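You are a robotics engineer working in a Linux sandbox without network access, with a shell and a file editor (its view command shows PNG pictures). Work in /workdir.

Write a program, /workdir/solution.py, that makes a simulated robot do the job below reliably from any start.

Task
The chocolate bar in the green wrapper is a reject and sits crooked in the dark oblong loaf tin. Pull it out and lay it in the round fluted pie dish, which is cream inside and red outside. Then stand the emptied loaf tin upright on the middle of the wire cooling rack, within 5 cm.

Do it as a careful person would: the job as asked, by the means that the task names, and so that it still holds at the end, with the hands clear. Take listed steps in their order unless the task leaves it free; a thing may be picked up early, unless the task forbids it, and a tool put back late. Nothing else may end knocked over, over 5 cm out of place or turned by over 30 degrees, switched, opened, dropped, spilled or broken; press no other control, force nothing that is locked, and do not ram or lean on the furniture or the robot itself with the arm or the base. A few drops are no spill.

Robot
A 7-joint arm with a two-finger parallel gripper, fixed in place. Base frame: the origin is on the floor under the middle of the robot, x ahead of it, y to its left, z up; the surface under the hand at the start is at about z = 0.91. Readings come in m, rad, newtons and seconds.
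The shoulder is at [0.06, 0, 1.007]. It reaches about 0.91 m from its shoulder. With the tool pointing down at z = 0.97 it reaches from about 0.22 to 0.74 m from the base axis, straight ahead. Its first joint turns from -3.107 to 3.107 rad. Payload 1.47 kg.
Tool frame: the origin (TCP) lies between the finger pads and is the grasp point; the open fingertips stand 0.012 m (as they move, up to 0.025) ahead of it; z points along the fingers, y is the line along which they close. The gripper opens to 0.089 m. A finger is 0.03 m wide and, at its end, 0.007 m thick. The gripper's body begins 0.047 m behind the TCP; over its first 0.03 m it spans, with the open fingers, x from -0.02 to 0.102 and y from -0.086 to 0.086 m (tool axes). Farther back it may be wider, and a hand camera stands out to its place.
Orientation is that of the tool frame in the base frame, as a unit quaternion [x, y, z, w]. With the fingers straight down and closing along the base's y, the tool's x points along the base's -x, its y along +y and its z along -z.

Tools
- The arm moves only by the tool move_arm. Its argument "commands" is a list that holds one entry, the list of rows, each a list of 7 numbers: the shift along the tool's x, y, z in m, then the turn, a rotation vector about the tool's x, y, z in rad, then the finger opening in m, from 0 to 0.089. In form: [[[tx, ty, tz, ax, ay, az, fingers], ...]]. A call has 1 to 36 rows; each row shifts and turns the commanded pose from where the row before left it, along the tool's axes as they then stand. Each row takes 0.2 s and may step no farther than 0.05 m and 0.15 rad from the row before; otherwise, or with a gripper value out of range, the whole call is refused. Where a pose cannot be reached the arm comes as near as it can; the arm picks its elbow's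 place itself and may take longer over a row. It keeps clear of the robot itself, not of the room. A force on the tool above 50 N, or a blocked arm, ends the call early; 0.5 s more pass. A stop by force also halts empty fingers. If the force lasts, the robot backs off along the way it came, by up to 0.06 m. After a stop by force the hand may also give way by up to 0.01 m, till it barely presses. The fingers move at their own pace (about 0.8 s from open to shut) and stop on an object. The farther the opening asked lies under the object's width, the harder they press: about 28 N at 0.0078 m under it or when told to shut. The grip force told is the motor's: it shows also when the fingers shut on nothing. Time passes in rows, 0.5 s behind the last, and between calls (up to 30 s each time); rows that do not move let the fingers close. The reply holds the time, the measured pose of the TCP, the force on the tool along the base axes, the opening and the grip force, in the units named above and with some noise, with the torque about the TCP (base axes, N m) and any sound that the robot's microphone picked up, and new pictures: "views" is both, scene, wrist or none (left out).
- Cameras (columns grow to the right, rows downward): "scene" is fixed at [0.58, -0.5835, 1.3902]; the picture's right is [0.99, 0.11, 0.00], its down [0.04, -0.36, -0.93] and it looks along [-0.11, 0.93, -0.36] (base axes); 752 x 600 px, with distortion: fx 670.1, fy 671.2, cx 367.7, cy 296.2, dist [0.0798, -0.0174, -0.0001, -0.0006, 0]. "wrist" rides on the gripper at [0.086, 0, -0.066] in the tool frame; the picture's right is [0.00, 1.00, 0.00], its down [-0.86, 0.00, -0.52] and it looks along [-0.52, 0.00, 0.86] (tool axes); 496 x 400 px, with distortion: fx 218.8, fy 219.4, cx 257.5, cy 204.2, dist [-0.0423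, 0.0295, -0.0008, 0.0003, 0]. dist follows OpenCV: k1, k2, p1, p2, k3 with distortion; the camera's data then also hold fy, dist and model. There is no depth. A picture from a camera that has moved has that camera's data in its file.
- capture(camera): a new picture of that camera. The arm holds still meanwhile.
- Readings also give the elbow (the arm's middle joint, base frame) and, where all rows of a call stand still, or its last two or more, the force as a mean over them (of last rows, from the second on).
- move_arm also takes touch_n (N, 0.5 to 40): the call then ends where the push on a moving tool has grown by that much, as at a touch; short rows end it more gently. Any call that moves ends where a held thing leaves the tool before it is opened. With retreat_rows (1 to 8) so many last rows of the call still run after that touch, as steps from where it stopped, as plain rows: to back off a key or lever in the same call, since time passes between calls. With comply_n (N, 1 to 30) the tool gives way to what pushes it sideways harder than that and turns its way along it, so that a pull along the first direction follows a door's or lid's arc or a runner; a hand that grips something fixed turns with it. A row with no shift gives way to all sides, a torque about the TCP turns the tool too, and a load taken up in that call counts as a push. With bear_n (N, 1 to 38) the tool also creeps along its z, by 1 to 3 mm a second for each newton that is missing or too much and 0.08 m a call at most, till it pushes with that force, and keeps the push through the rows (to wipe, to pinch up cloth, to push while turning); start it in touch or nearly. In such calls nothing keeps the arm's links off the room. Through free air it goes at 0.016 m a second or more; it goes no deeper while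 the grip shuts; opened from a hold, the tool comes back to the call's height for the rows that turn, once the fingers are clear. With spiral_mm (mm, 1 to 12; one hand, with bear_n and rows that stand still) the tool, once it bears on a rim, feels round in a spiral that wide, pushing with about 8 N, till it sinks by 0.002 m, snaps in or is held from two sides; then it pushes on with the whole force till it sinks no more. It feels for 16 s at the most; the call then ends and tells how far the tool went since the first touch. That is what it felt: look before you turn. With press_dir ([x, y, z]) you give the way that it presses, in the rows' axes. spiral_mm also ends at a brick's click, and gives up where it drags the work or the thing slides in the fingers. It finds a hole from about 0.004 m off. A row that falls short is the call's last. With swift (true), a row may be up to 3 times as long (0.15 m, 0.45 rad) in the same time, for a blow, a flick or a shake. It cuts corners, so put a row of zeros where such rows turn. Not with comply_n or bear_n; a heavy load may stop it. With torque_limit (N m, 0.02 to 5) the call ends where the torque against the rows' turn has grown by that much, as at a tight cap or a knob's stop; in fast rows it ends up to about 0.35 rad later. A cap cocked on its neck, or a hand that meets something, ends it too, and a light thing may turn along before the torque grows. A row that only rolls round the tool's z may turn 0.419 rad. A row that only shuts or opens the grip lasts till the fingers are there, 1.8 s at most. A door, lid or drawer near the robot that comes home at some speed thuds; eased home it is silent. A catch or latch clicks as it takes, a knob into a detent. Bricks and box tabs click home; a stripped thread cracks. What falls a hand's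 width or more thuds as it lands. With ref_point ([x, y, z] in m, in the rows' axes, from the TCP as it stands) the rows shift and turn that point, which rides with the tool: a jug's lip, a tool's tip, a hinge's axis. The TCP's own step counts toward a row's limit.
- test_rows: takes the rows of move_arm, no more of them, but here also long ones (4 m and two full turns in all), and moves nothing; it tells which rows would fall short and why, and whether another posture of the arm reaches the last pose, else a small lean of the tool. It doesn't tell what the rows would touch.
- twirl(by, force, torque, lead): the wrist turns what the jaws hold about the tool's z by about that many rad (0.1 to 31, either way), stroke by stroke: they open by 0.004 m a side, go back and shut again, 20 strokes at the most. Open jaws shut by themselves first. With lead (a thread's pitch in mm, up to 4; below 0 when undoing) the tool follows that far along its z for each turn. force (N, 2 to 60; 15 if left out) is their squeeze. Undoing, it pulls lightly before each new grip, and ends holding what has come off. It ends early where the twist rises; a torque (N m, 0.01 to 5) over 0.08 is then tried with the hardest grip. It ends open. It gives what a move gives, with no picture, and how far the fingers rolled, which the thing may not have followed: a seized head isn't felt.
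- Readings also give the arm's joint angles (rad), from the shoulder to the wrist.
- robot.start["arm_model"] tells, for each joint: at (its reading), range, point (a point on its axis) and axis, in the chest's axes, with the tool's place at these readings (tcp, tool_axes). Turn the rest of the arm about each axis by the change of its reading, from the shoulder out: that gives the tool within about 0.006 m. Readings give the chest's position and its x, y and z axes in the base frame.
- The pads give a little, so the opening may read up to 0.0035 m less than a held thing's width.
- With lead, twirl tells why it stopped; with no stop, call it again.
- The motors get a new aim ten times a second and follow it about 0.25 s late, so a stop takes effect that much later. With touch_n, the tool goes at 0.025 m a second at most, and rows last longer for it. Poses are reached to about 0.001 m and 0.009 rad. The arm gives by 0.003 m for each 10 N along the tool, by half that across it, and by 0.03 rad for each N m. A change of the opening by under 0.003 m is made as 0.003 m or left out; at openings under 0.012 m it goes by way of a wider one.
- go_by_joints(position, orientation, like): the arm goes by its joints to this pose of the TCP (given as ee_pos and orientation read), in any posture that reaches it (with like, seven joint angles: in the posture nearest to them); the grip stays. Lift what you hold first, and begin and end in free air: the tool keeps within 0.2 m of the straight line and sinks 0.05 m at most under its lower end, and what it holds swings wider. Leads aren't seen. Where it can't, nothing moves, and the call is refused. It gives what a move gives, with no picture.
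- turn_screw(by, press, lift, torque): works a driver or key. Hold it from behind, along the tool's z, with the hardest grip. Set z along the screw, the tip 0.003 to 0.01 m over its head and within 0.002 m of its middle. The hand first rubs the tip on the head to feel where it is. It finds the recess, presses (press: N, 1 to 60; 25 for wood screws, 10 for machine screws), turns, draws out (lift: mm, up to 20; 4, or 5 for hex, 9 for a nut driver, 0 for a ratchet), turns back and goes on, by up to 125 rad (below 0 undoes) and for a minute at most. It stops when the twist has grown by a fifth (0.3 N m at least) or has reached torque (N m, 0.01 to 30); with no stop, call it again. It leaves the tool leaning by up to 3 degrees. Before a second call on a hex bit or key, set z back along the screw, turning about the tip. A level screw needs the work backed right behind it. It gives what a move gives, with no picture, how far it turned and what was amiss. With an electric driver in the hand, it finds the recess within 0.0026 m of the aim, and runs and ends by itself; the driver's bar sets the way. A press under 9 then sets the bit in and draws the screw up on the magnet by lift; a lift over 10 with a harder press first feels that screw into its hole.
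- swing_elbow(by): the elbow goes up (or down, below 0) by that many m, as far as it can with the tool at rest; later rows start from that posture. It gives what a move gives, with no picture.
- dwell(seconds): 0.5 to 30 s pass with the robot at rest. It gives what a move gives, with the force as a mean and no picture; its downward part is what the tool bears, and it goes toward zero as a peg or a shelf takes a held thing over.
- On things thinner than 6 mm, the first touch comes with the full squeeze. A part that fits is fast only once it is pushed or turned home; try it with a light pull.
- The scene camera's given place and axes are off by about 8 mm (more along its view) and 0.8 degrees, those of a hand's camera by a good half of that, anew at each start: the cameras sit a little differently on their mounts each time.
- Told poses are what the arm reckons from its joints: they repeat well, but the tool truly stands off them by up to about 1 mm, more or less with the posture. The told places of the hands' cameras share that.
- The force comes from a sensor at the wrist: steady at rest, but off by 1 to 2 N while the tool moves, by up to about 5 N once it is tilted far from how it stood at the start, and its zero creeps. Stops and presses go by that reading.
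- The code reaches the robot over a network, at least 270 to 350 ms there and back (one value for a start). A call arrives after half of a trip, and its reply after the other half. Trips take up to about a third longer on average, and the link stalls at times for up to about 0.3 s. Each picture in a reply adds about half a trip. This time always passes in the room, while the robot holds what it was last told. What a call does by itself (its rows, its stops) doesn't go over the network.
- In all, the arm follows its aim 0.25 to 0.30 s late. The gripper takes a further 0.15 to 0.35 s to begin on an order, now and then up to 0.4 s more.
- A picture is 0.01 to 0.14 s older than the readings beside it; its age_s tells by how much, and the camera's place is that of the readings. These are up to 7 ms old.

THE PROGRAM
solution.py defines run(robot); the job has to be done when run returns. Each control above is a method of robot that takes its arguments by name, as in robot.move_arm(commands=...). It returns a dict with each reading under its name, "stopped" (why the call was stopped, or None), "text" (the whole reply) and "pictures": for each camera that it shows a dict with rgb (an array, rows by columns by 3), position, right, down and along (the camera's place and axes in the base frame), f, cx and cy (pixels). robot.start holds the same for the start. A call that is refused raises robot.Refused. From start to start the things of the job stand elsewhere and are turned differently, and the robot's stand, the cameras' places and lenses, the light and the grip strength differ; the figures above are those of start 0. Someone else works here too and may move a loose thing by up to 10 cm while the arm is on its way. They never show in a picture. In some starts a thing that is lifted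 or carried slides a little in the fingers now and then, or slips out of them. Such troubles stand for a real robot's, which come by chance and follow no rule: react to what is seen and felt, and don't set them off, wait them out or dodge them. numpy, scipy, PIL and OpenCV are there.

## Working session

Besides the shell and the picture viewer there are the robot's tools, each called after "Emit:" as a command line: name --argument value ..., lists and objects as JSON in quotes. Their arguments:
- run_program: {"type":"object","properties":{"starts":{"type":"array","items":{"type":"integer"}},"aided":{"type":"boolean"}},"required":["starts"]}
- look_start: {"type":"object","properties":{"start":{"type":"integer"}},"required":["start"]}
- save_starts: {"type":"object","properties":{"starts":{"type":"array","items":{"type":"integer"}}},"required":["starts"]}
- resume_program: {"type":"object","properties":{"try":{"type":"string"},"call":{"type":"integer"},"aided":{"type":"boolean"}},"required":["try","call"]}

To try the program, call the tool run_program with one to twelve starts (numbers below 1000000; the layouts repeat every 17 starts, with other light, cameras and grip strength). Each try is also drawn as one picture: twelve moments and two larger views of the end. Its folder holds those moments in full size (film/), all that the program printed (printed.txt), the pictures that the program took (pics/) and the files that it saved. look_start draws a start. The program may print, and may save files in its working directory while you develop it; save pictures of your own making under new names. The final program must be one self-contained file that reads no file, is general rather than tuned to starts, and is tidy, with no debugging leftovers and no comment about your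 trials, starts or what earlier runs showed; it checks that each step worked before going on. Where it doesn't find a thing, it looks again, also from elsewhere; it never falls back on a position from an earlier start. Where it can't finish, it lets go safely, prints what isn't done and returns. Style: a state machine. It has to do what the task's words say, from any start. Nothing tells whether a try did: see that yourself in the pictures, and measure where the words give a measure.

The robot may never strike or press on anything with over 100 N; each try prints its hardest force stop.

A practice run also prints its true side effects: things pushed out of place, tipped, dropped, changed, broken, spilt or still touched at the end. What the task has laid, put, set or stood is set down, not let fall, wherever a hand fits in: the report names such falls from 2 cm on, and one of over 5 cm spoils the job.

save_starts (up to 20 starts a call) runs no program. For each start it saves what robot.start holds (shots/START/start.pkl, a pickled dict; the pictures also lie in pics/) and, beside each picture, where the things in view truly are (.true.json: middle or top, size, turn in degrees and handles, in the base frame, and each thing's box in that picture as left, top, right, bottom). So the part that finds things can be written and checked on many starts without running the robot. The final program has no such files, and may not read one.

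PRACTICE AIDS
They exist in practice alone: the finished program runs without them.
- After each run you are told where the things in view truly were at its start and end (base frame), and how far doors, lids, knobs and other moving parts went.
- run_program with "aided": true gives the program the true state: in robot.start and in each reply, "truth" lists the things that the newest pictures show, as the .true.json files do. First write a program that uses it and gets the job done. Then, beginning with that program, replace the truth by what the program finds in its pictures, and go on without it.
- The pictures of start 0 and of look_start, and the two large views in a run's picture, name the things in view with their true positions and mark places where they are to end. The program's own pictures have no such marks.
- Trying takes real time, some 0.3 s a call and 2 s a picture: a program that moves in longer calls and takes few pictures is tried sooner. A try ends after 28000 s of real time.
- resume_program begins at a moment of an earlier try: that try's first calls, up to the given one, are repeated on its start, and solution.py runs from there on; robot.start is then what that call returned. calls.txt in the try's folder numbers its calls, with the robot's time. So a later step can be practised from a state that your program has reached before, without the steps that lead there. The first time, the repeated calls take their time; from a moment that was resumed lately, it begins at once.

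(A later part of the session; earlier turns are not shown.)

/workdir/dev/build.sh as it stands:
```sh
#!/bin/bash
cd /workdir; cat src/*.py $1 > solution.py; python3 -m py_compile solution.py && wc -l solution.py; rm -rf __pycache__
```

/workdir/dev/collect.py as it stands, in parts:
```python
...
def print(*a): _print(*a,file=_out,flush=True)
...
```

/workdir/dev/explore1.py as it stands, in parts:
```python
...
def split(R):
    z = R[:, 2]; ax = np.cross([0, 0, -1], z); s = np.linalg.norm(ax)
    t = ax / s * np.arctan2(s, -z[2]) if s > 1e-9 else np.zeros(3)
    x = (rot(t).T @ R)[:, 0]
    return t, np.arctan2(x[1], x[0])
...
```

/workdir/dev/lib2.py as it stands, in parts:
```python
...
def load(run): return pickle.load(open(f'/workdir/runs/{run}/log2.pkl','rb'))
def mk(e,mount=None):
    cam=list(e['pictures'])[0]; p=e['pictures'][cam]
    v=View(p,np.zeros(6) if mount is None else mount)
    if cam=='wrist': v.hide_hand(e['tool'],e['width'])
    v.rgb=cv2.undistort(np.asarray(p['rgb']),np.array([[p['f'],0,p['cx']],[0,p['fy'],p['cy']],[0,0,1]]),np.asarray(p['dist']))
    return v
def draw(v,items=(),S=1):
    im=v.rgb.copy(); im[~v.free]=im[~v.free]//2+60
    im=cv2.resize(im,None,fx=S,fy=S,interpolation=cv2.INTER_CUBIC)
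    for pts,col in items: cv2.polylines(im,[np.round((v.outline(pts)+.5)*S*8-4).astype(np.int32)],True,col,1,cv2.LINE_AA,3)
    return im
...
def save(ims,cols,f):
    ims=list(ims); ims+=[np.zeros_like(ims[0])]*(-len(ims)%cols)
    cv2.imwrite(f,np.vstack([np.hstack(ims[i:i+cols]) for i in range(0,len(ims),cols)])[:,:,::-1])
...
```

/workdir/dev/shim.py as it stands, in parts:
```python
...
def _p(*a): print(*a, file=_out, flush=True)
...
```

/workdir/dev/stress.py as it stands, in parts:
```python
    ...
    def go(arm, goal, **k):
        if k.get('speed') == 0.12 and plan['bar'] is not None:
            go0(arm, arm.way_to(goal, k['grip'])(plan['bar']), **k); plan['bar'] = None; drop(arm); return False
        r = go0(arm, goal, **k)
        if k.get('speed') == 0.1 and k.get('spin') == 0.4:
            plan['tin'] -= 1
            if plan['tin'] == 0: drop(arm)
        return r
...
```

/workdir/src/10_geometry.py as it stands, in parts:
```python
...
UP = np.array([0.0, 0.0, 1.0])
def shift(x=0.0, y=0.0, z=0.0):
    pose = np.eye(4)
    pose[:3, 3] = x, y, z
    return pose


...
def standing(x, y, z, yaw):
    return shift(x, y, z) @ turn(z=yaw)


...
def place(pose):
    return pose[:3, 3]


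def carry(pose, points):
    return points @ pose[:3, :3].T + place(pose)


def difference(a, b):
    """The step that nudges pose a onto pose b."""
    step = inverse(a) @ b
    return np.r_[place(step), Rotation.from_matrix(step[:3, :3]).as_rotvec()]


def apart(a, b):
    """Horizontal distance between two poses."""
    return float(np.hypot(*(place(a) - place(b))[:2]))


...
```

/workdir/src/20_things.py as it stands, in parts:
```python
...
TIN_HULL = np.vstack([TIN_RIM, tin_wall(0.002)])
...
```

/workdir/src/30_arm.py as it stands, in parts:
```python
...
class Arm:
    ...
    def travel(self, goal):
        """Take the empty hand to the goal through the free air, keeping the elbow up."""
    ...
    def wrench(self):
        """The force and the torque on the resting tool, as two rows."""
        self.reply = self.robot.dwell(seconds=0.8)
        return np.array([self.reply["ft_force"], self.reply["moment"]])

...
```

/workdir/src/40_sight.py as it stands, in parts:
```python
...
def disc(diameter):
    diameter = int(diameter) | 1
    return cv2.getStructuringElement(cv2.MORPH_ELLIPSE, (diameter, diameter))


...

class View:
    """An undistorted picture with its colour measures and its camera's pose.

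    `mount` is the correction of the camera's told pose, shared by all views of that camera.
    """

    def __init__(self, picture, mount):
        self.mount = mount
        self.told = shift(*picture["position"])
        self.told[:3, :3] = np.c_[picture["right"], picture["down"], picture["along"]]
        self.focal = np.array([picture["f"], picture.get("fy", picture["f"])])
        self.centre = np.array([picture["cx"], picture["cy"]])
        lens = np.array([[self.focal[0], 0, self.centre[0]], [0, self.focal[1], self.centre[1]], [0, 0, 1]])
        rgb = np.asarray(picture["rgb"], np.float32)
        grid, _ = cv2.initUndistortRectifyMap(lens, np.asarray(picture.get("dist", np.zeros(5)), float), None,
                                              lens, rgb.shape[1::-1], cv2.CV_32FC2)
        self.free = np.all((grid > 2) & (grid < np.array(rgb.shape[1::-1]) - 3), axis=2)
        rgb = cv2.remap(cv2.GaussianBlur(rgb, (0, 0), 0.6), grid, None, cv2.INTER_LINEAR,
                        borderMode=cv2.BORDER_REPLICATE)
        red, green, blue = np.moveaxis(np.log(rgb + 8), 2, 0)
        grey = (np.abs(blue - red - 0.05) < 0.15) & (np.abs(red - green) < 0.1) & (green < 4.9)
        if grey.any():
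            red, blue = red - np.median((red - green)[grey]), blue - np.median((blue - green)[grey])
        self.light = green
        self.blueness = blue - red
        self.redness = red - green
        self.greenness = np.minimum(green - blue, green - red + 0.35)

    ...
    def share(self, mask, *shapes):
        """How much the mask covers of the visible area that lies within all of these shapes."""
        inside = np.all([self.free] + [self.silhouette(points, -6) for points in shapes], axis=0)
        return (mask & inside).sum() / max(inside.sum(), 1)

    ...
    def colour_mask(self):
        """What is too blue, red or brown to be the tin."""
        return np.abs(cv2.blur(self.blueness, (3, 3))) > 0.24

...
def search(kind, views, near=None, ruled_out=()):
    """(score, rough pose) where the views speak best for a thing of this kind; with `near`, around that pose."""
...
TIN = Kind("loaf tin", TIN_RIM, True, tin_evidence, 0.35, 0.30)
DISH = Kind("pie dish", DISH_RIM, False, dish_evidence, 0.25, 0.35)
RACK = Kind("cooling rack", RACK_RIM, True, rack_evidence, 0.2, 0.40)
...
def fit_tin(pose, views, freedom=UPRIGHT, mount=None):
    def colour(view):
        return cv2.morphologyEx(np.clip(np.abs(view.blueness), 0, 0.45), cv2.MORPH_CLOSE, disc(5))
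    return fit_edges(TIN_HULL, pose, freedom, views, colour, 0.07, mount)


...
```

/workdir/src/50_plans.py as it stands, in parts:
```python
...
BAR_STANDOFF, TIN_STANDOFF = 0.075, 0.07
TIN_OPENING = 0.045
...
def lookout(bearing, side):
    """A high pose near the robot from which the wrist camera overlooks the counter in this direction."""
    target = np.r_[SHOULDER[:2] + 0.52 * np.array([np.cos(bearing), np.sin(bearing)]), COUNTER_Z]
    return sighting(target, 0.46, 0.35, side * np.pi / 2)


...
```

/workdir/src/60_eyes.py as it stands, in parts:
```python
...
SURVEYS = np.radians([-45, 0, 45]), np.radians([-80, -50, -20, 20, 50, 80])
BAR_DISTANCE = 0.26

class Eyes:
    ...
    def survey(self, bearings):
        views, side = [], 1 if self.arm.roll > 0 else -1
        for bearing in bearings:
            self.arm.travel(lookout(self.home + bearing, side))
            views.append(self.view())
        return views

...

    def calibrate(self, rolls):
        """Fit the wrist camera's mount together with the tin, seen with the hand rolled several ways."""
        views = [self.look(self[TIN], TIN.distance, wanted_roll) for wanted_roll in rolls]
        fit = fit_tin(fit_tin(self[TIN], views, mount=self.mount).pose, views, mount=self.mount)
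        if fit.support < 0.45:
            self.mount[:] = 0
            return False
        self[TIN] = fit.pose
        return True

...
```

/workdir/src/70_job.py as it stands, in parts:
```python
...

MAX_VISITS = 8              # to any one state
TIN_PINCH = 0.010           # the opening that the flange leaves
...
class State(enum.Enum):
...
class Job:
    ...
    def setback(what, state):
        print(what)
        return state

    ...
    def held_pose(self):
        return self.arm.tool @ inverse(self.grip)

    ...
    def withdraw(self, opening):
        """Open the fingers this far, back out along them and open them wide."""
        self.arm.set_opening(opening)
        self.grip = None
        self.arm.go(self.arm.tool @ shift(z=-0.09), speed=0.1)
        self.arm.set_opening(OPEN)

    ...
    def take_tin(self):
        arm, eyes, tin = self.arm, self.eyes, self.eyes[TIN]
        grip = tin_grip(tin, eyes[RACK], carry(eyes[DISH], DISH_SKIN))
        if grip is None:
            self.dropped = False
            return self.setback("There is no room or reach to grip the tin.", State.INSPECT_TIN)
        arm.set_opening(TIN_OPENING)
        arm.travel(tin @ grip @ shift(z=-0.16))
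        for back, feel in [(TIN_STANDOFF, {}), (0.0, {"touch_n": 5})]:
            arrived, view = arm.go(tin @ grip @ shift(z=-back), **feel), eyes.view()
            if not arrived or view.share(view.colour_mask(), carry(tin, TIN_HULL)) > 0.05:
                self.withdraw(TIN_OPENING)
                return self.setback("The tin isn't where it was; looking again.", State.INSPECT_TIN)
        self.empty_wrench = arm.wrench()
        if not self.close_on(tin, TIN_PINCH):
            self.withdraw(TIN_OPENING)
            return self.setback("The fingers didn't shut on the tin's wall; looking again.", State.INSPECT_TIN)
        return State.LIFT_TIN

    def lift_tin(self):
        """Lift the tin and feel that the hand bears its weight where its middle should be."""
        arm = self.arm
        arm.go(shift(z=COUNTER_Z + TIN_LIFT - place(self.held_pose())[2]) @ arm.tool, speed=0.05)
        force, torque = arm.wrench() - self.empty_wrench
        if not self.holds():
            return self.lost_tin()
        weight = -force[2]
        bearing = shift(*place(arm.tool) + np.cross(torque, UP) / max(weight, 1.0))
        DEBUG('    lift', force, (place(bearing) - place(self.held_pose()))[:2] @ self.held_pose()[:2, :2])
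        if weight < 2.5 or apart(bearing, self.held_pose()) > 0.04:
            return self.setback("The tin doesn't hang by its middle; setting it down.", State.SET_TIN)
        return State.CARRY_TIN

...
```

View /tmp/v3.png

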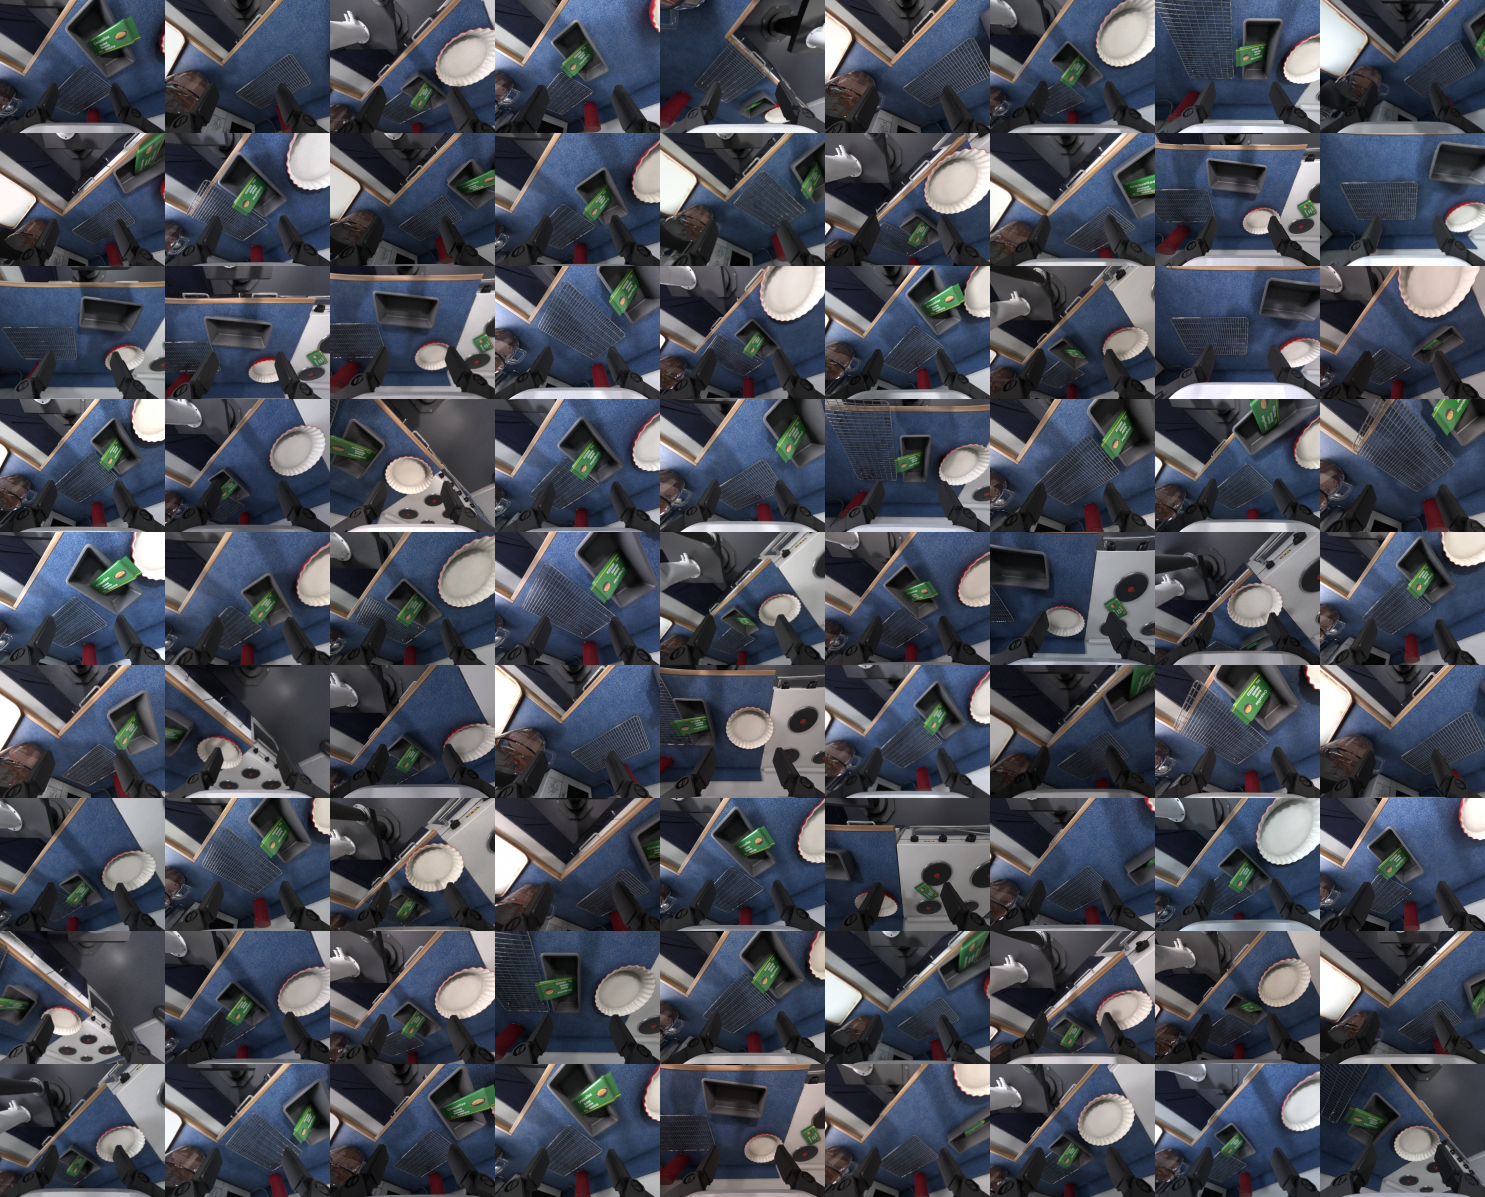

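```bash
cd /workdir && cat > /tmp/t4.py <<'E'
exec(open('/workdir/dev/lib2.py').read())
import os
pics=[]
for s in sorted(os.listdir('/workdir/shots'),key=int):
    st=pickle.load(open(f'/workdir/shots/{s}/start.pkl','rb')); pics.append((s,0,st['pictures']['wrist']['rgb'])); pics.append((s+'s',0,st['pictures']['scene']['rgb']))
for f in sorted(glob.glob('/workdir/runs/*/log2.pkl')):
    for i,e in enumerate(pickle.load(open(f,'rb'))['log']):
        if 'wrist' in e['pictures'] and i%2==0: pics.append((f.split('/')[3],i,e['pictures']['wrist']['rgb']))
def cur(b,r,g):
    m=(np.abs(b-.05)<.15)&(np.abs(r)<.1)&(g<4.9); return (np.median(b[m]),np.median(r[m])) if m.any() else (0,0)
def wide(b,r,g):
    m=((np.abs(b)<.25)&(np.abs(r)<.2)&(g<4.9)).astype(np.uint8); m=cv2.erode(m,disc(9))>0
    return (np.median(b[m]),np.median(r[m])) if m.any() else (0,0)
def dark(b,r,g):
    m=((np.abs(b)<.25)&(np.abs(r)<.2)&(g<4.5)&(g>2.9)).astype(np.uint8); m=cv2.erode(m,disc(9))>0
    return (np.median(b[m]),np.median(r[m])) if m.any() else (0,0)
def wide3(b,r,g):
    m=((np.abs(b)<.3)&(np.abs(r)<.2)&(g<4.7)&(g>2.9)).astype(np.uint8); m=cv2.erode(m,disc(9))>0
    return (np.median(b[m]),np.median(r[m])) if m.any() else (0,0)
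out={}; names=[]; raw=[]
for s,i,im in pics:
    im=cv2.GaussianBlur(np.asarray(im,np.float32),(0,0),.6)
    L=np.log(im+8); b=L[...,2]-L[...,0]; r=L[...,0]-L[...,1]; bb=cv2.blur(b,(7,7))
    top=np.percentile(bb,95)
    if top<.3: continue
    m=(bb>top-.12)&(L[...,1]>3.6)
    if m.sum()<3000: continue
    names.append((s,i)); raw.append((np.median(b[m]),np.median(r[m])))
    for gain in ((1,1,1),(1.1,1,.93),(.92,1,1.08)):
        L=np.log(np.minimum(im*np.float32(gain),255)+8); b=L[...,2]-L[...,0]; r=L[...,0]-L[...,1]; c=np.array([np.median(b[m]),np.median(r[m])])
        for f in (cur,wide,dark,wide3): out.setdefault((f.__name__,gain),[]).append(c-f(b,r,L[...,1]))
np.set_printoptions(precision=3)
print(len(names),'raw',np.percentile(raw,[0,1,50,99,100],axis=0).T)
for k,v in sorted(out.items()):
    v=np.array(v); print(k,np.percentile(v,[0,1,50,99,100],axis=0).T.ravel(),[names[j] for j in np.argsort(v[:,0])[:3]])
for n,c in zip(names,raw):
    if n[0]=='011_start171': print(n,np.round(c,2),end=' ')
E
time python3 /tmp/t4.py; grep -h "fit_tin.*\[" runs/00[89]*/out.txt runs/011*/out.txt | awk '{print $2}' | sort -g | head -8 | xargs;  grep -h "fit_tin" runs/00[89]*/out.txt runs/011*/out.txt | grep -v "\[" | awk '{print $2}' | sort -g | head -20 | xargs; grep -h "search loaf" runs/00[89]*/out.txt runs/011*/out.txt | awk '{print $4":"$5}' | sort -t: -k2 -g | head -20 | xargs
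```

```text
787 raw [[ 0.355  0.397  0.548  0.674  0.716]
 [-0.335 -0.311 -0.234 -0.125 -0.096]]
('cur', (0.92, 1, 1.08)) [ 0.39   0.432  0.53   0.71   0.788 -0.4   -0.359 -0.243 -0.189 -0.167] [('008_start144', 38), ('008_start144', 34), ('011_start174', 40)]
('cur', (1, 1, 1)) [ 0.311  0.37   0.487  0.57   0.621 -0.301 -0.272 -0.225 -0.174 -0.157] [('011_start171', 0), ('011_start171', 8), ('011_start171', 6)]
('cur', (1.1, 1, 0.93)) [ 0.068  0.117  0.437  0.538  0.575 -0.289 -0.262 -0.207 -0.068 -0.044] [('011_start171', 8), ('011_start171', 10), ('011_start171', 4)]
('dark', (0.92, 1, 1.08)) [ 0.375  0.42   0.513  0.81   0.907 -0.475 -0.419 -0.234 -0.184 -0.162] [('008_start144', 38), ('011_start178', 58), ('008_start144', 34)]
('dark', (1, 1, 1)) [ 0.365  0.398  0.488  0.564  0.621 -0.3   -0.273 -0.226 -0.176 -0.159] [('011_start178', 58), ('008_start144', 38), ('008_start144', 34)]
('dark', (1.1, 1, 0.93)) [ 0.078  0.117  0.475  0.557  0.609 -0.299 -0.272 -0.222 -0.073 -0.049] [('011_start171', 10), ('011_start171', 8), ('011_start171', 16)]
('wide', (0.92, 1, 1.08)) [ 0.376  0.422  0.516  0.761  0.993 -0.471 -0.395 -0.235 -0.184 -0.161] [('008_start144', 38), ('011_start178', 58), ('008_start144', 34)]
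('wide', (1, 1, 1)) [ 0.366  0.404  0.489  0.574  0.631 -0.302 -0.272 -0.226 -0.177 -0.16 ] [('008_start144', 38), ('011_start178', 58), ('008_start144', 34)]
('wide', (1.1, 1, 0.93)) [ 0.078  0.141  0.473  0.563  0.604 -0.302 -0.273 -0.222 -0.086 -0.049] [('011_start171', 10), ('011_start171', 8), ('011_start171', 16)]
('wide3', (0.92, 1, 1.08)) [ 0.368  0.41   0.501  0.582  0.63  -0.303 -0.275 -0.228 -0.181 -0.159] [('011_start178', 58), ('008_start144', 38), ('008_start144', 34)]
('wide3', (1, 1, 1)) [ 0.353  0.397  0.485  0.564  0.623 -0.301 -0.272 -0.224 -0.175 -0.16 ] [('011_start171', 6), ('011_start178', 58), ('008_start144', 38)]
('wide3', (1.1, 1, 0.93)) [ 0.043  0.102  0.47   0.56   0.604 -0.298 -0.271 -0.22  -0.06  -0.026] [('011_start171', 8), ('011_start171', 10), ('011_start171', 24)]
('011_start171', 0) [ 0.4  -0.12] ('011_start171', 4) [ 0.35 -0.1 ] ('011_start171', 6) [ 0.39 -0.12] ('011_start171', 8) [ 0.37 -0.11] ('011_start171', 10) [ 0.38 -0.11] ('011_start171', 14) [ 0.41 -0.13] ('011_start171', 16) [ 0.4  -0.12] ('011_start171', 18) [ 0.39 -0.12] ('011_start171', 22) [ 0.41 -0.13] ('011_start171', 24) [ 0.4  -0.12] ('011_start171', 26) [ 0.39 -0.12] ('011_start171', 30) [ 0.41 -0.13] 0.47 0.47 0.67 0.67 0.72 0.72 0.88 0.88
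0.48 0.50 0.51 0.52 0.53 0.55 0.55 0.58 0.59 0.60 0.61 0.61 0.67 0.68 0.68 0.69 0.69 0.69 0.70 0.71
1:0.42 1:0.49 3:0.53 1:0.55 1:0.55 1:0.60 1:0.61 1:0.62 1:0.62 1:0.62 1:0.62 3:0.62 1:0.63 1:0.64 1:0.64 1:0.65 1:0.66 1:0.66 1:0.67 1:0.67
real	0m33.442s
user	0m31.773s
sys	0m1.604s
```

```bash
cd /workdir && python3 - <<'E'
s=open('/tmp/t4.py').read()
s=s.replace("out={};",'''def rel(b,r,g):
    top=max(np.percentile(b,90),.35)
    m=((np.abs(b-(top-.5))<.25)&(np.abs(r)<.25)&(g<4.7)&(g>2.9)).astype(np.uint8); m=cv2.erode(m,disc(9))>0
    return (np.median(b[m]),np.median(r[m])) if m.any() else (0,0)
def rel2(b,r,g):
    top=max(np.percentile(b,95),.3)
    m=((np.abs(b-(top-.55))<.25)&(np.abs(r)<.25)&(g<4.7)&(g>2.9)).astype(np.uint8); m=cv2.erode(m,disc(9))>0
    return (np.median(b[m]),np.median(r[m])) if m.any() else (0,0)
def rel3(b,r,g):
    top=max(np.percentile(b,97),.4)
    m=((b<top-.3)&(b>-.4)&(np.abs(r)<.25)&(g<4.7)&(g>2.9)).astype(np.uint8); m=cv2.erode(m,disc(9))>0
    return (np.median(b[m]),np.median(r[m])) if m.any() else (0,0)
out={};''').replace("(cur,wide,dark,wide3)","(rel,rel2,rel3)")
s=s[:s.index("for n,c in zip")]
s=s.replace("np.argsort(v[:,0])[:3]]","np.argsort(v[:,0])[[0,1,-2,-1]]]")
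open('/tmp/t4.py','w').write(s)
E
python3 /tmp/t4.py
```

```text
787 raw [[ 0.355  0.397  0.548  0.674  0.716]
 [-0.335 -0.311 -0.234 -0.125 -0.096]]
('rel', (0.92, 1, 1.08)) [ 0.368  0.402  0.491  0.586  1.026 -0.376 -0.273 -0.224 -0.178 -0.159] [('011_start178', 58), ('008_start144', 38), ('009_start165', 14), ('007_start137', 10)]
('rel', (1, 1, 1)) [ 0.368  0.399  0.486  0.564  0.625 -0.299 -0.272 -0.225 -0.177 -0.161] [('011_start178', 58), ('008_start144', 38), ('008_start155', 24), ('009_start165', 14)]
('rel', (1.1, 1, 0.93)) [ 0.363  0.394  0.479  0.563  0.61  -0.299 -0.272 -0.225 -0.177 -0.162] [('011_start178', 58), ('008_start144', 38), ('011_start172', 4), ('008_start155', 24)]
('rel2', (0.92, 1, 1.08)) [ 0.367  0.402  0.491  0.567  0.624 -0.299 -0.268 -0.224 -0.178 -0.158] [('011_start178', 58), ('008_start144', 38), ('011_start172', 4), ('008_start155', 24)]
('rel2', (1, 1, 1)) [ 0.367  0.399  0.486  0.563  0.62  -0.3   -0.271 -0.225 -0.177 -0.16 ] [('011_start178', 58), ('008_start144', 38), ('011_start172', 4), ('008_start155', 24)]
('rel2', (1.1, 1, 0.93)) [ 0.364  0.394  0.48   0.564  0.612 -0.298 -0.272 -0.225 -0.177 -0.162] [('011_start178', 58), ('008_start144', 38), ('011_start172', 4), ('008_start155', 24)]
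('rel3', (0.92, 1, 1.08)) [ 0.367  0.402  0.491  0.567  0.623 -0.298 -0.268 -0.224 -0.178 -0.159] [('011_start178', 58), ('008_start144', 38), ('011_start172', 4), ('008_start155', 24)]
('rel3', (1, 1, 1)) [ 0.366  0.398  0.486  0.563  0.619 -0.299 -0.271 -0.224 -0.177 -0.16 ] [('011_start178', 58), ('008_start144', 38), ('011_start172', 4), ('008_start155', 24)]
('rel3', (1.1, 1, 0.93)) [ 0.363  0.393  0.479  0.563  0.611 -0.298 -0.272 -0.225 -0.177 -0.162] [('011_start178', 58), ('008_start144', 38), ('011_start172', 4), ('008_start155', 24)]
```

```bash
cd /workdir && python3 - <<'E'
p='src/40_sight.py'; s=open(p).read()
old=s[s.index("        red, green, blue = np.moveaxis(np.log(rgb + 8), 2, 0)"):s.index("        self.light = green")]
s=s.replace(old,"        red, green, blue = balanced(*np.moveaxis(np.log(rgb + 8), 2, 0))\n")
s=s.replace('''class View:
''','''def balanced(red, green, blue):
    """Logarithmic colour channels without the cast, judged by dull areas much less blue than the counter."""
    blueness, redness = blue - red, red - green
    dull = ((blueness > -0.4) & (blueness < max(np.percentile(blueness, 97), 0.4) - 0.3)
            & (np.abs(redness) < 0.25) & (green > 2.9) & (green < 4.7))
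    grey = cv2.erode(dull.astype(np.uint8), disc(9)) > 0
    if not grey.any():
        return red, green, blue
    return red - np.median(redness[grey]), green, blue - np.median((blue - green)[grey])


class View:
''')
open(p,'w').write(s)
p='src/60_eyes.py'; s=open(p).read()
s=s.replace('''        for bearing in bearings:
            self.arm.travel(lookout(self.home + bearing, side))''','''        for bearing in np.unique(np.clip(self.home + bearings, -WIDEST_BEARING, WIDEST_BEARING)):
            self.arm.travel(lookout(bearing, side))''')
s=s.replace("BAR_DISTANCE = 0.26","WIDEST_BEARING = np.radians(80)\nBAR_DISTANCE = 0.26")
s=s.replace('''        if fit.support < 0.45:
            self.mount[:] = 0''','''        if fit.support < 0.52:
            self.mount[:] = 0''')
open(p,'w').write(s)
p='src/70_job.py'; s=open(p).read()
s=s.replace("MAX_VISITS = 8  ","MAX_VISITS = 16 ")
open(p,'w').write(s)
E
cd runs; for s in 173 176; do echo "### $s"; cut -c1-190 011_start$s/out.txt | grep -v "pic \|travel\|fit_dish\|search pie\|search cool\|share 0.00\|dF 0\|go True" | awk '/STRESS dropped/{f=1} f' | head -90; done
```

```text
### 173
STRESS dropped at [0.1747 0.5356 1.0463]
  open 0.089 0.0888 None
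  open 0.089 0.0888 None
== INSPECT_BAR
    fit_bar 0.99 (0.1578 0.5578 0.9218 h-29.8 t5.9) 
    fit_bar 0.91 (0.1578 0.5578 0.9201 h-29.9 t0.0) 
   search loaf tin 1 0.93 (0.3250 0.3950 0.9100 h45.0 t0.0)
    fit_tin 1.00 (0.3249 0.3956 0.9100 h45.7 t0.0) 
== TAKE_BAR
    bar_grip (array([ 0.    ,  0.    , -0.0152,  0.    ,  0.    ,  0.    ]), 0.089)
  open 0.089 0.0888 None
    fit_bar 0.89 (0.1573 0.5575 0.9222 h-29.9 t6.8) 
    fit_bar 0.89 (0.1570 0.5570 0.9210 h-29.9 t0.0) 
  go False [-1. -0.  5. -0.  6.  2.] 4 t101.2 j[ 1.37  0.35  0.03  1.7  -0.    1.09  1.92] F[0.1, -0.1, 1.2] w0.0888 stopped in row 17: the force on the tool changed by as much 
  open 0.0 0.0756 None
== CARRY_BAR
    fit_bar 0.75 (0.1591 0.5496 1.0391 h-25.6 t1.9) 
== LAY_BAR
  go False [ 0.  1. 21.  0.  2. -0.] 4 t121.2 j[ 1.33  0.32  0.06  1.73 -0.02  1.09  1.84] F[0.1, -0.2, 0.6] w0.0756 stopped in row 24: the force on the tool changed by as much 
  open 0.089 0.0888 None
  open 0.089 0.0888 None
== INSPECT_BAR
    fit_bar 0.97 (0.1613 0.5491 0.9217 h155.4 t5.4) 
    fit_bar 0.93 (0.1614 0.5488 0.9204 h155.6 t0.0) 
== INSPECT_TIN
   search loaf tin 1 0.93 (0.3250 0.3950 0.9100 h45.0 t0.0)
    fit_tin 1.00 (0.3252 0.3956 0.9100 h45.7 t0.0) 
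== TAKE_TIN
  open 0.045 0.0451 None
  open 0.0 0.0101 None
== LIFT_TIN
    lift [ 0.   0.  -3.9] [0.0037 0.0014]
== CARRY_TIN
  open 0.04 0.0403 None
  open 0.0 0.0 None
STRESS dropped at [0.3943 0.3208 1.0356]
    dF 3.55
  open 0.045 0.0449 None
  open 0.089 0.0888 None
== INSPECT_TIN
   search loaf tin 1 0.84 (0.3600 0.3900 0.9100 h45.0 t0.0)
    fit_tin 0.98 (0.3598 0.3922 0.9100 h45.6 t0.0) 
== TAKE_TIN
  open 0.045 0.0451 None
  open 0.0 0.0101 None
== LIFT_TIN
    lift [-0.1  0.6 -3.4] [0.0102 0.0395]
== SET_TIN
  go False [ 0.  4.  9. -4. -1.  3.] 7 t220.4 j[ 0.25  0.12  0.4   1.94  0.38  1.18 -0.31] F[0.2, 0.4, -2.6] w0.0101 stopped in row 26: the force on the tool changed by as much 
  open 0.045 0.0444 None
  open 0.089 0.0888 None
== INSPECT_TIN
   search loaf tin 1 0.90 (0.3600 0.3900 0.9101 h45.0 t0.0)
    fit_tin 0.92 (0.3602 0.3932 0.9100 h46.1 t0.0) 
== TAKE_TIN
  open 0.045 0.0449 None
  open 0.0 0.0101 None
== LIFT_TIN
    lift [-0.2 -0.2 -4. ] [-0.0128  0.0005]
== CARRY_TIN
== SET_TIN
  go False [ 0. 12. 25. -0. -2.  1.] 7 t297.5 j[ 0.02 -0.11  0.31  2.23  0.33  0.68  0.9 ] F[-0.6, -0.1, -2.1] w0.0101 stopped in row 21: the force on the tool changed by as much 
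  open 0.045 0.0444 None
  open 0.089 0.0888 None
== INSPECT_TIN
   search loaf tin 1 0.78 (0.5700 0.2300 0.9280 h135.0 t0.0)
    fit_tin 0.95 (0.5714 0.2307 0.9280 h135.3 t0.0) 
== INSPECT_BAR
    fit_bar 0.96 (0.1616 0.5488 0.9216 h-24.4 t5.7) 
    fit_bar 0.95 (0.1615 0.5486 0.9202 h-24.4 t0.0) 
### 176
STRESS dropped at [0.2817 0.6508 1.0496]
  open 0.089 0.0888 None
  open 0.089 0.0888 None
== INSPECT_BAR
    fit_bar 0.95 (0.2789 0.6646 0.9232 h90.4 t9.9) 
    fit_bar 0.90 (0.2785 0.6653 0.9208 h90.3 t0.0) 
   search loaf tin 1 0.93 (0.3250 0.3950 0.9100 h45.0 t0.0)
    fit_tin 1.00 (0.3233 0.3956 0.9100 h45.0 t0.0) 
== TAKE_BAR
    bar_grip (array([ 0.    ,  0.    , -0.0194,  0.    ,  0.3491, -0.    ]), 0.089)
  open 0.089 0.0888 None
    fit_bar 0.94 (0.2792 0.6651 0.9213 h90.3 t7.7) 
    fit_bar 0.92 (0.2787 0.6650 0.9204 h90.3 t0.0) 
  go False [-1.  0.  5. -1.  8. -3.] 4 t107.3 j[ 1.15  0.61  0.1   1.4   0.08  0.82 -0.39] F[-0.8, -0.6, 0.5] w0.0888 stopped in row 19: the force on the tool changed by as much 
  open 0.0 0.0756 None
== CARRY_BAR
    fit_bar 1.00 (0.2758 0.6800 1.0495 h87.6 t10.3) 
== LAY_BAR
  go False [-7. -0. 19.  0.  0. -0.] 4 t126.9 j[ 1.16  0.64  0.11  1.35  0.04  0.83 -0.3 ] F[-0.7, -0.3, -0.1] w0.0756 stopped in row 24: the force on the tool changed by as much 
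  open 0.089 0.0888 None
  open 0.089 0.0888 None
== INSPECT_BAR
    fit_bar 0.93 (0.2758 0.6791 0.9207 h87.4 t6.5) 
    fit_bar 0.94 (0.2757 0.6795 0.9193 h87.3 t0.0) 
== INSPECT_TIN
   search loaf tin 1 0.93 (0.3250 0.3950 0.9100 h45.0 t0.0)
    fit_tin 1.00 (0.3233 0.3957 0.9100 h45.0 t0.0) 
== TAKE_TIN
  open 0.045 0.0449 None
    share 0.010
  open 0.0 0.01 None
== LIFT_TIN
    lift [-0.1 -0.2 -4. ] [ 0.0588 -0.0051]
== SET_TIN
  go False [ -2.  14.  30. -61. -60.  14.] 7 t177.7 j[ 0.36 -0.04  0.3   2.08  0.53  1.16 -0.37] F[-0.9, -0.3, -1.6] w0.0103 stopped in row 19: the force on the tool changed by as much 
  open 0.045 0.0449 None
  open 0.089 0.0888 None
== INSPECT_TIN
   search loaf tin 1 0.64 (0.3650 0.4550 0.9361 h45.0 t0.0)
    fit_tin 1.00 (0.3648 0.4493 0.9100 h45.8 t0.0) 
   search loaf tin 1 0.92 (0.3650 0.4500 0.9100 h45.0 t0.0)
    fit_tin 1.00 (0.3652 0.4493 0.9100 h45.9 t0.0) 
== TAKE_TIN
  open 0.045 0.0449 None
  open 0.0 0.01 None
== LIFT_TIN
    lift [ 0.  -0.4 -4.1] [-0.0088 -0.0117]
== CARRY_TIN
  open 0.04 0.0396 None
  open 0.0 0.0 None
STRESS dropped at [0.4264 0.3658 1.036 ]
    dF 3.90
  open 0.045 0.0444 None
  open 0.089 0.0888 None
== INSPECT_TIN
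   search loaf tin 1 0.88 (0.4000 0.4300 0.9100 h43.0 t0.0)
    fit_tin 0.95 (0.4017 0.4314 0.9100 h41.9 t0.0) 
== TAKE_TIN
  open 0.045 0.0451 None
  open 0.0 0.01 None
== LIFT_TIN
    lift [ 0.  -0.1 -3.9] [-0.0029  0.0014]
== CARRY_TIN
== SET_TIN
  go False [-0. 10. 26. -8. -3.  2.] 7 t309.3 j[ 0.12 -0.12  0.22  2.26  0.33  0.65  0.9 ] F[0.2, -0.1, -1.3] w0.01 stopped in row 21: the force on the tool changed by as much 
  open 0.045 0.0444 None
  open 0.089 0.0888 None
== INSPECT_TIN
   search loaf tin 1 0.77 (0.5700 0.2350 0.9283 h135.0 t0.0)
    fit_tin 0.91 (0.5698 0.2339 0.9280 h135.1 t0.0) 
== INSPECT_BAR
    fit_bar 0.95 (0.2753 0.6795 0.9185 h87.2 t2.6) 
    fit_bar 0.94 (0.2753 0.6797 0.9192 h87.1 t0.0) 
```

```bash
cd /workdir && cat > /tmp/t5.py <<'E'
exec(open('/workdir/dev/lib2.py').read())
import re
ims=[]
for f in sorted(glob.glob('/workdir/runs/*/log2.pkl')):
    run=f.split('/')[3]
    if run.startswith('007'): continue
    d=load(run); last=None; n=0
    for line in open(f'/workdir/runs/{run}/out.txt'):
        m=re.match(r'\s+fit_tin \S+ \((\S+) (\S+) (\S+) h(\S+) t(\S+)\)',line)
        if m: last=[float(x) for x in m.groups()]
        if line.startswith('=='): st=line.split()[1]; n=0
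        m=re.match(r'\s+pic (\d+)',line)
        if m and st=='TAKE_TIN':
            n+=1
            if n>1: continue
            tin=standing(*last[:3],np.radians(last[3])); v=mk(d['log'][int(m.group(1))],d['mount'])
            sc,p=search(TIN,[v],tin); ft=fit_tin(p,[v]); f0=fit_tin(tin,[v])
            o=difference(tin,p)[:2]; o2=difference(tin,ft.pose)[:2]
            sh=v.share(v.colour_mask(),carry(tin,TIN_HULL))
            print(run,m.group(1),'share %.3f search %.2f'%(sh,sc),(o*1e3).round(),'fit %.2f'%ft.support,ft.points,(o2*1e3).round(),'stay %.2f'%f0.support,f0.points,(difference(tin,f0.pose)[:2]*1e3).round())
            if np.hypot(*o)>.02: ims.append(draw(v,[(carry(tin,TIN_HULL),(0,255,0)),(carry(p,TIN_HULL),(255,0,0))]))
save(ims[:12],4,'/tmp/v5.png')
E
python3 /tmp/t5.py
```

```text
008_start144 21 share 0.000 search 0.39 [ 2. -1.] fit 0.78 169 [ 1. -0.] stay 0.77 165 [ 1. -0.]
008_start144 28 share 0.113 search 0.41 [58. 18.] fit 0.75 145 [56. 18.] stay 0.36 80 [-5. -9.]
008_start144 32 share 0.000 search 0.41 [ 2. -2.] fit 0.89 194 [-1. -0.] stay 0.89 195 [-1. -0.]
008_start144 37 share 0.071 search 0.46 [ 6. -7.] fit 0.28 60 [ 3. -7.] stay 0.48 107 [6. 3.]
008_start154 21 share 0.000 search 0.46 [-6. -1.] fit 0.46 100 [-0. -0.] stay 0.44 98 [-13.   0.]
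008_start155 21 share 0.762 search 0.51 [-81. -42.] fit 0.96 169 [-85. -45.] stay 0.00 0 [0. 0.]
008_start155 25 share 0.000 search 0.65 [-7.  2.] fit 0.95 209 [-1.  1.] stay 0.95 209 [-1.  1.]
008_start156 21 share 0.000 search 0.33 [51. -3.] fit 0.69 147 [25. -2.] stay 0.75 169 [-0. -1.]
008_start157 21 share 0.000 search 0.46 [-6. -2.] fit 0.81 174 [ 0. -2.] stay 0.81 174 [-0. -2.]
008_start158 21 share 0.000 search 0.37 [-13.   0.] fit 0.79 169 [-1.  0.] stay 0.78 168 [-1.  0.]
009_start159 21 share 0.000 search 0.45 [-2.  0.] fit 0.79 169 [-2. -1.] stay 0.80 172 [-2. -1.]
009_start160 21 share 0.000 search 0.44 [-1. -1.] fit 0.67 146 [ 3. -1.] stay 0.67 146 [ 3. -1.]
009_start161 21 share 0.000 search 0.39 [-1.  0.] fit 0.85 190 [-1. -1.] stay 0.85 190 [-1. -1.]
009_start162 21 share 0.000 search 0.39 [27. -1.] fit 0.77 161 [23. -2.] stay 0.78 168 [-1. -2.]
009_start163 27 share 0.000 search 0.49 [-2. -1.] fit 0.85 184 [1. 1.] stay 0.85 184 [1. 1.]
009_start164 27 share 0.000 search 0.34 [14.  1.] fit 0.76 185 [-1. -2.] stay 0.76 185 [-1. -2.]
009_start164 32 share 0.005 search 0.39 [95. -7.] fit 0.80 153 [90. -7.] stay 0.66 137 [89. -7.]
009_start164 38 share 0.000 search 0.41 [ 1. -1.] fit 0.82 195 [-1. -1.] stay 0.82 195 [-1. -1.]
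009_start165 21 share 0.150 search 0.43 [ 47. -41.] fit 0.95 175 [ 45. -42.] stay 0.00 0 [ 0. -0.]
009_start165 25 share 0.000 search 0.48 [8. 0.] fit 0.81 176 [0. 0.] stay 0.81 176 [0. 0.]
009_start166 21 share 0.000 search 0.53 [-2. -0.] fit 0.60 128 [-1.  1.] stay 0.60 128 [-1.  1.]
009_start167 21 share 0.081 search 0.43 [ 68. -20.] fit 0.88 158 [ 68. -22.] stay 0.76 145 [  1. -21.]
009_start167 25 share 0.000 search 0.43 [ 4. -2.] fit 0.78 168 [-1. -1.] stay 0.78 168 [-1. -1.]
009_start168 21 share 0.112 search 0.47 [ 59. -12.] fit 0.66 123 [ 66. -14.] stay 0.65 122 [ 65. -14.]
009_start168 25 share 0.000 search 0.46 [ 6. -3.] fit 0.84 180 [-1. -1.] stay 0.85 183 [-1. -1.]
009_start169 21 share 0.000 search 0.40 [-2.  1.] fit 0.76 168 [ 1. -0.] stay 0.75 165 [ 1. -0.]
009_start170 21 share 0.000 search 0.47 [-2. -1.] fit 0.70 155 [-0. -1.] stay 0.70 155 [-0. -1.]
011_start172 27 share 0.000 search 0.67 [-5.  1.] fit 1.00 220 [ 1. -0.] stay 1.00 220 [ 1. -0.]
011_start172 36 share 0.035 search 0.60 [-3.  2.] fit 0.40 102 [-4.  1.] stay 0.44 120 [-5.  2.]
011_start173 27 share 0.000 search 0.34 [10. -4.] fit 0.67 141 [ 3. -1.] stay 0.67 143 [ 3. -1.]
011_start173 33 share 0.000 search 0.38 [13. -2.] fit 0.66 141 [ 5. -1.] stay 0.66 141 [ 4. -1.]
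011_start173 37 share 0.000 search 0.38 [12. -2.] fit 0.67 144 [ 1. -1.] stay 0.69 147 [ 2. -1.]
011_start174 27 share 0.000 search 0.48 [-10.  -1.] fit 0.87 192 [-1. -1.] stay 0.87 192 [-1. -1.]
011_start174 34 share 0.020 search 0.50 [-8.  6.] fit 0.49 109 [-13.   5.] stay 0.50 108 [7. 4.]
011_start175 27 share 0.000 search 0.38 [-23.   1.] fit 0.77 168 [2. 1.] stay 0.77 168 [2. 1.]
011_start175 34 share 0.000 search 0.32 [-30.  40.] fit 0.07 17 [-27.  39.] stay 0.48 102 [-16.   2.]
011_start176 27 share 0.011 search 0.51 [71. -9.] fit 0.85 162 [74. -9.] stay 0.65 138 [13. -7.]
011_start176 32 share 0.000 search 0.50 [7. 1.] fit 0.89 201 [-1.  1.] stay 0.89 202 [-1.  1.]
011_start176 38 share 0.000 search 0.47 [5. 0.] fit 0.93 198 [1. 0.] stay 0.92 197 [1. 0.]
011_start177 33 share 0.000 search 0.44 [-7. -1.] fit 0.76 162 [ 3. -1.] stay 0.78 165 [ 3. -1.]
011_start177 42 share 0.000 search 0.60 [ 3. -4.] fit 0.95 202 [ 1. -2.] stay 0.95 202 [ 1. -2.]
011_start178 45 share 0.000 search 0.36 [ 3. -0.] fit 0.72 158 [ 3. -0.] stay 0.74 161 [ 3. -0.]
011_start178 52 share 0.058 search 0.41 [-15.   6.] fit 0.34 94 [-20.  -2.] stay 0.47 97 [-5. -2.]
011_start178 56 share 0.059 search 0.41 [-12.  -2.] fit 0.48 97 [-4. -3.] stay 0.48 97 [-4. -3.]
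```

View /tmp/v5.png

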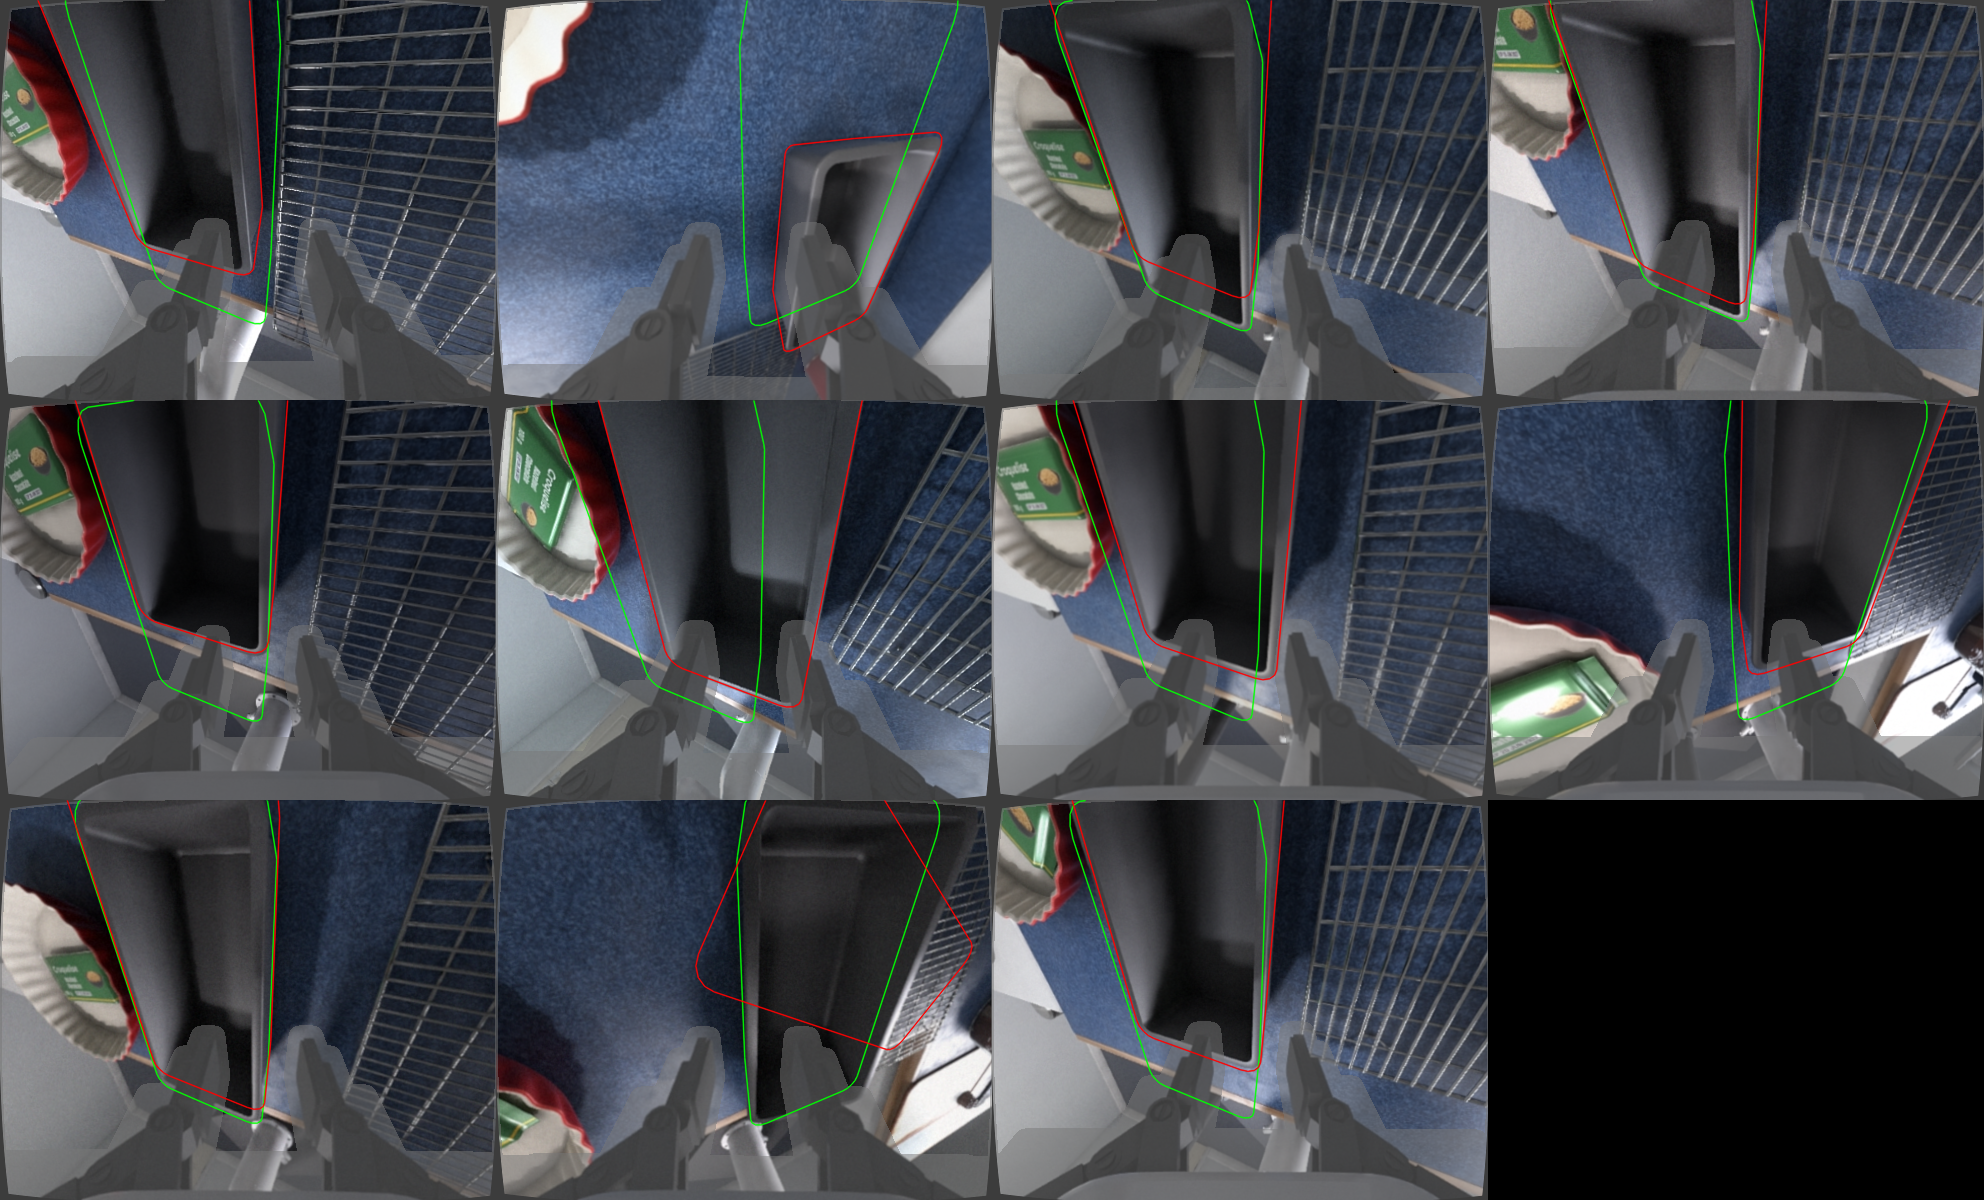

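```bash
cd /workdir && python3 - <<'E'
p='src/60_eyes.py'; s=open(p).read()
s=s.replace('''    def calibrate(self, rolls):''','''    def tin_fills_its_place(self, view):
        return view.share(view.colour_mask(), carry(self[TIN], TIN_HULL)) < 0.05

    def tin_has_stayed(self):
        """A close look: the tin fills its place in the picture and fits well nowhere else."""
        view = self.view()
        fit = fit_tin(search(TIN, [view], self[TIN])[1], [view])
        return self.tin_fills_its_place(view) and (fit.support < 0.55 or apart(fit.pose, self[TIN]) < 0.035)

    def calibrate(self, rolls):''')
open(p,'w').write(s)
p='src/70_job.py'; s=open(p).read()
old=s[s.index("        for back, feel in"):s.index("        self.empty_wrench = arm.wrench()")]
s=s.replace(old,'''        if not (arm.go(tin @ grip @ shift(z=-TIN_STANDOFF)) and eyes.tin_has_stayed()
                and arm.go(tin @ grip, touch_n=5) and eyes.tin_fills_its_place(eyes.view())):
            self.withdraw(TIN_OPENING)
            return self.setback("The tin isn't where it was; looking again.", State.INSPECT_TIN)
''')
old=s[s.index("        weight = -force[2]"):s.index('''            return self.setback("The tin doesn't hang by''')]
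s=s.replace(old,'''        tin, weight = self.held_pose(), -force[2]
        bearing = place(arm.tool) + np.cross(torque, UP) / max(weight, 1.0)
        DEBUG('    lift', force, (bearing - place(tin)) @ tin[:3, 0])
        if weight < 2.5 or abs((bearing - place(tin)) @ tin[:3, 0]) > 0.04:
''')
open(p,'w').write(s)
E
cat > dev/stress2.py <<'E'


_run0 = run
def run(robot):
    seed = int(np.asarray(robot.start['pictures']['scene']['rgb']).astype(np.int64).sum()) % 100000
    rng = np.random.default_rng(seed)
    def off():
        a, r = rng.uniform(0, 6.28), rng.uniform(0.03, 0.1); return shift(r * np.cos(a), r * np.sin(a))
    def once(name, fn, after=False):
        f = getattr(Job, name); done = []
        def g(self):
            if not done and not after: done.append(1); fn(self)
            r = f(self)
            if not done: done.append(1); fn(self)
            return r
        setattr(Job, name, g)
    def move(kind):
        def fn(self): o = off(); _p('STRESS', kind.name, place(o)); print('STRESS', kind.name, place(o)); self.eyes[kind] = o @ self.eyes[kind]
        return fn
    def lose(self):
        k = [TIN, DISH, RACK, None][rng.integers(4)]; print('STRESS lose', k and k.name); _p('STRESS lose', k and k.name)
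        if k is None: self.eyes.bar = None
        else: self.eyes[k] = self.eyes[[x for x in (TIN, DISH, RACK) if x is not k][rng.integers(2)]]
    def both(self):
        o = off(); _p('STRESS bar', place(o)); print('STRESS bar', place(o)); self.eyes[TIN] = o @ self.eyes[TIN]; self.eyes.bar = o @ self.eyes.bar
    once('survey', lose, True); once('carry_bar', move(DISH)); once('carry_tin', move(RACK)); once('take_bar', both)
    _run0(robot)
E
dev/build.sh "dev/shim.py dev/stress2.py"
```

```text
1335 solution.py
```

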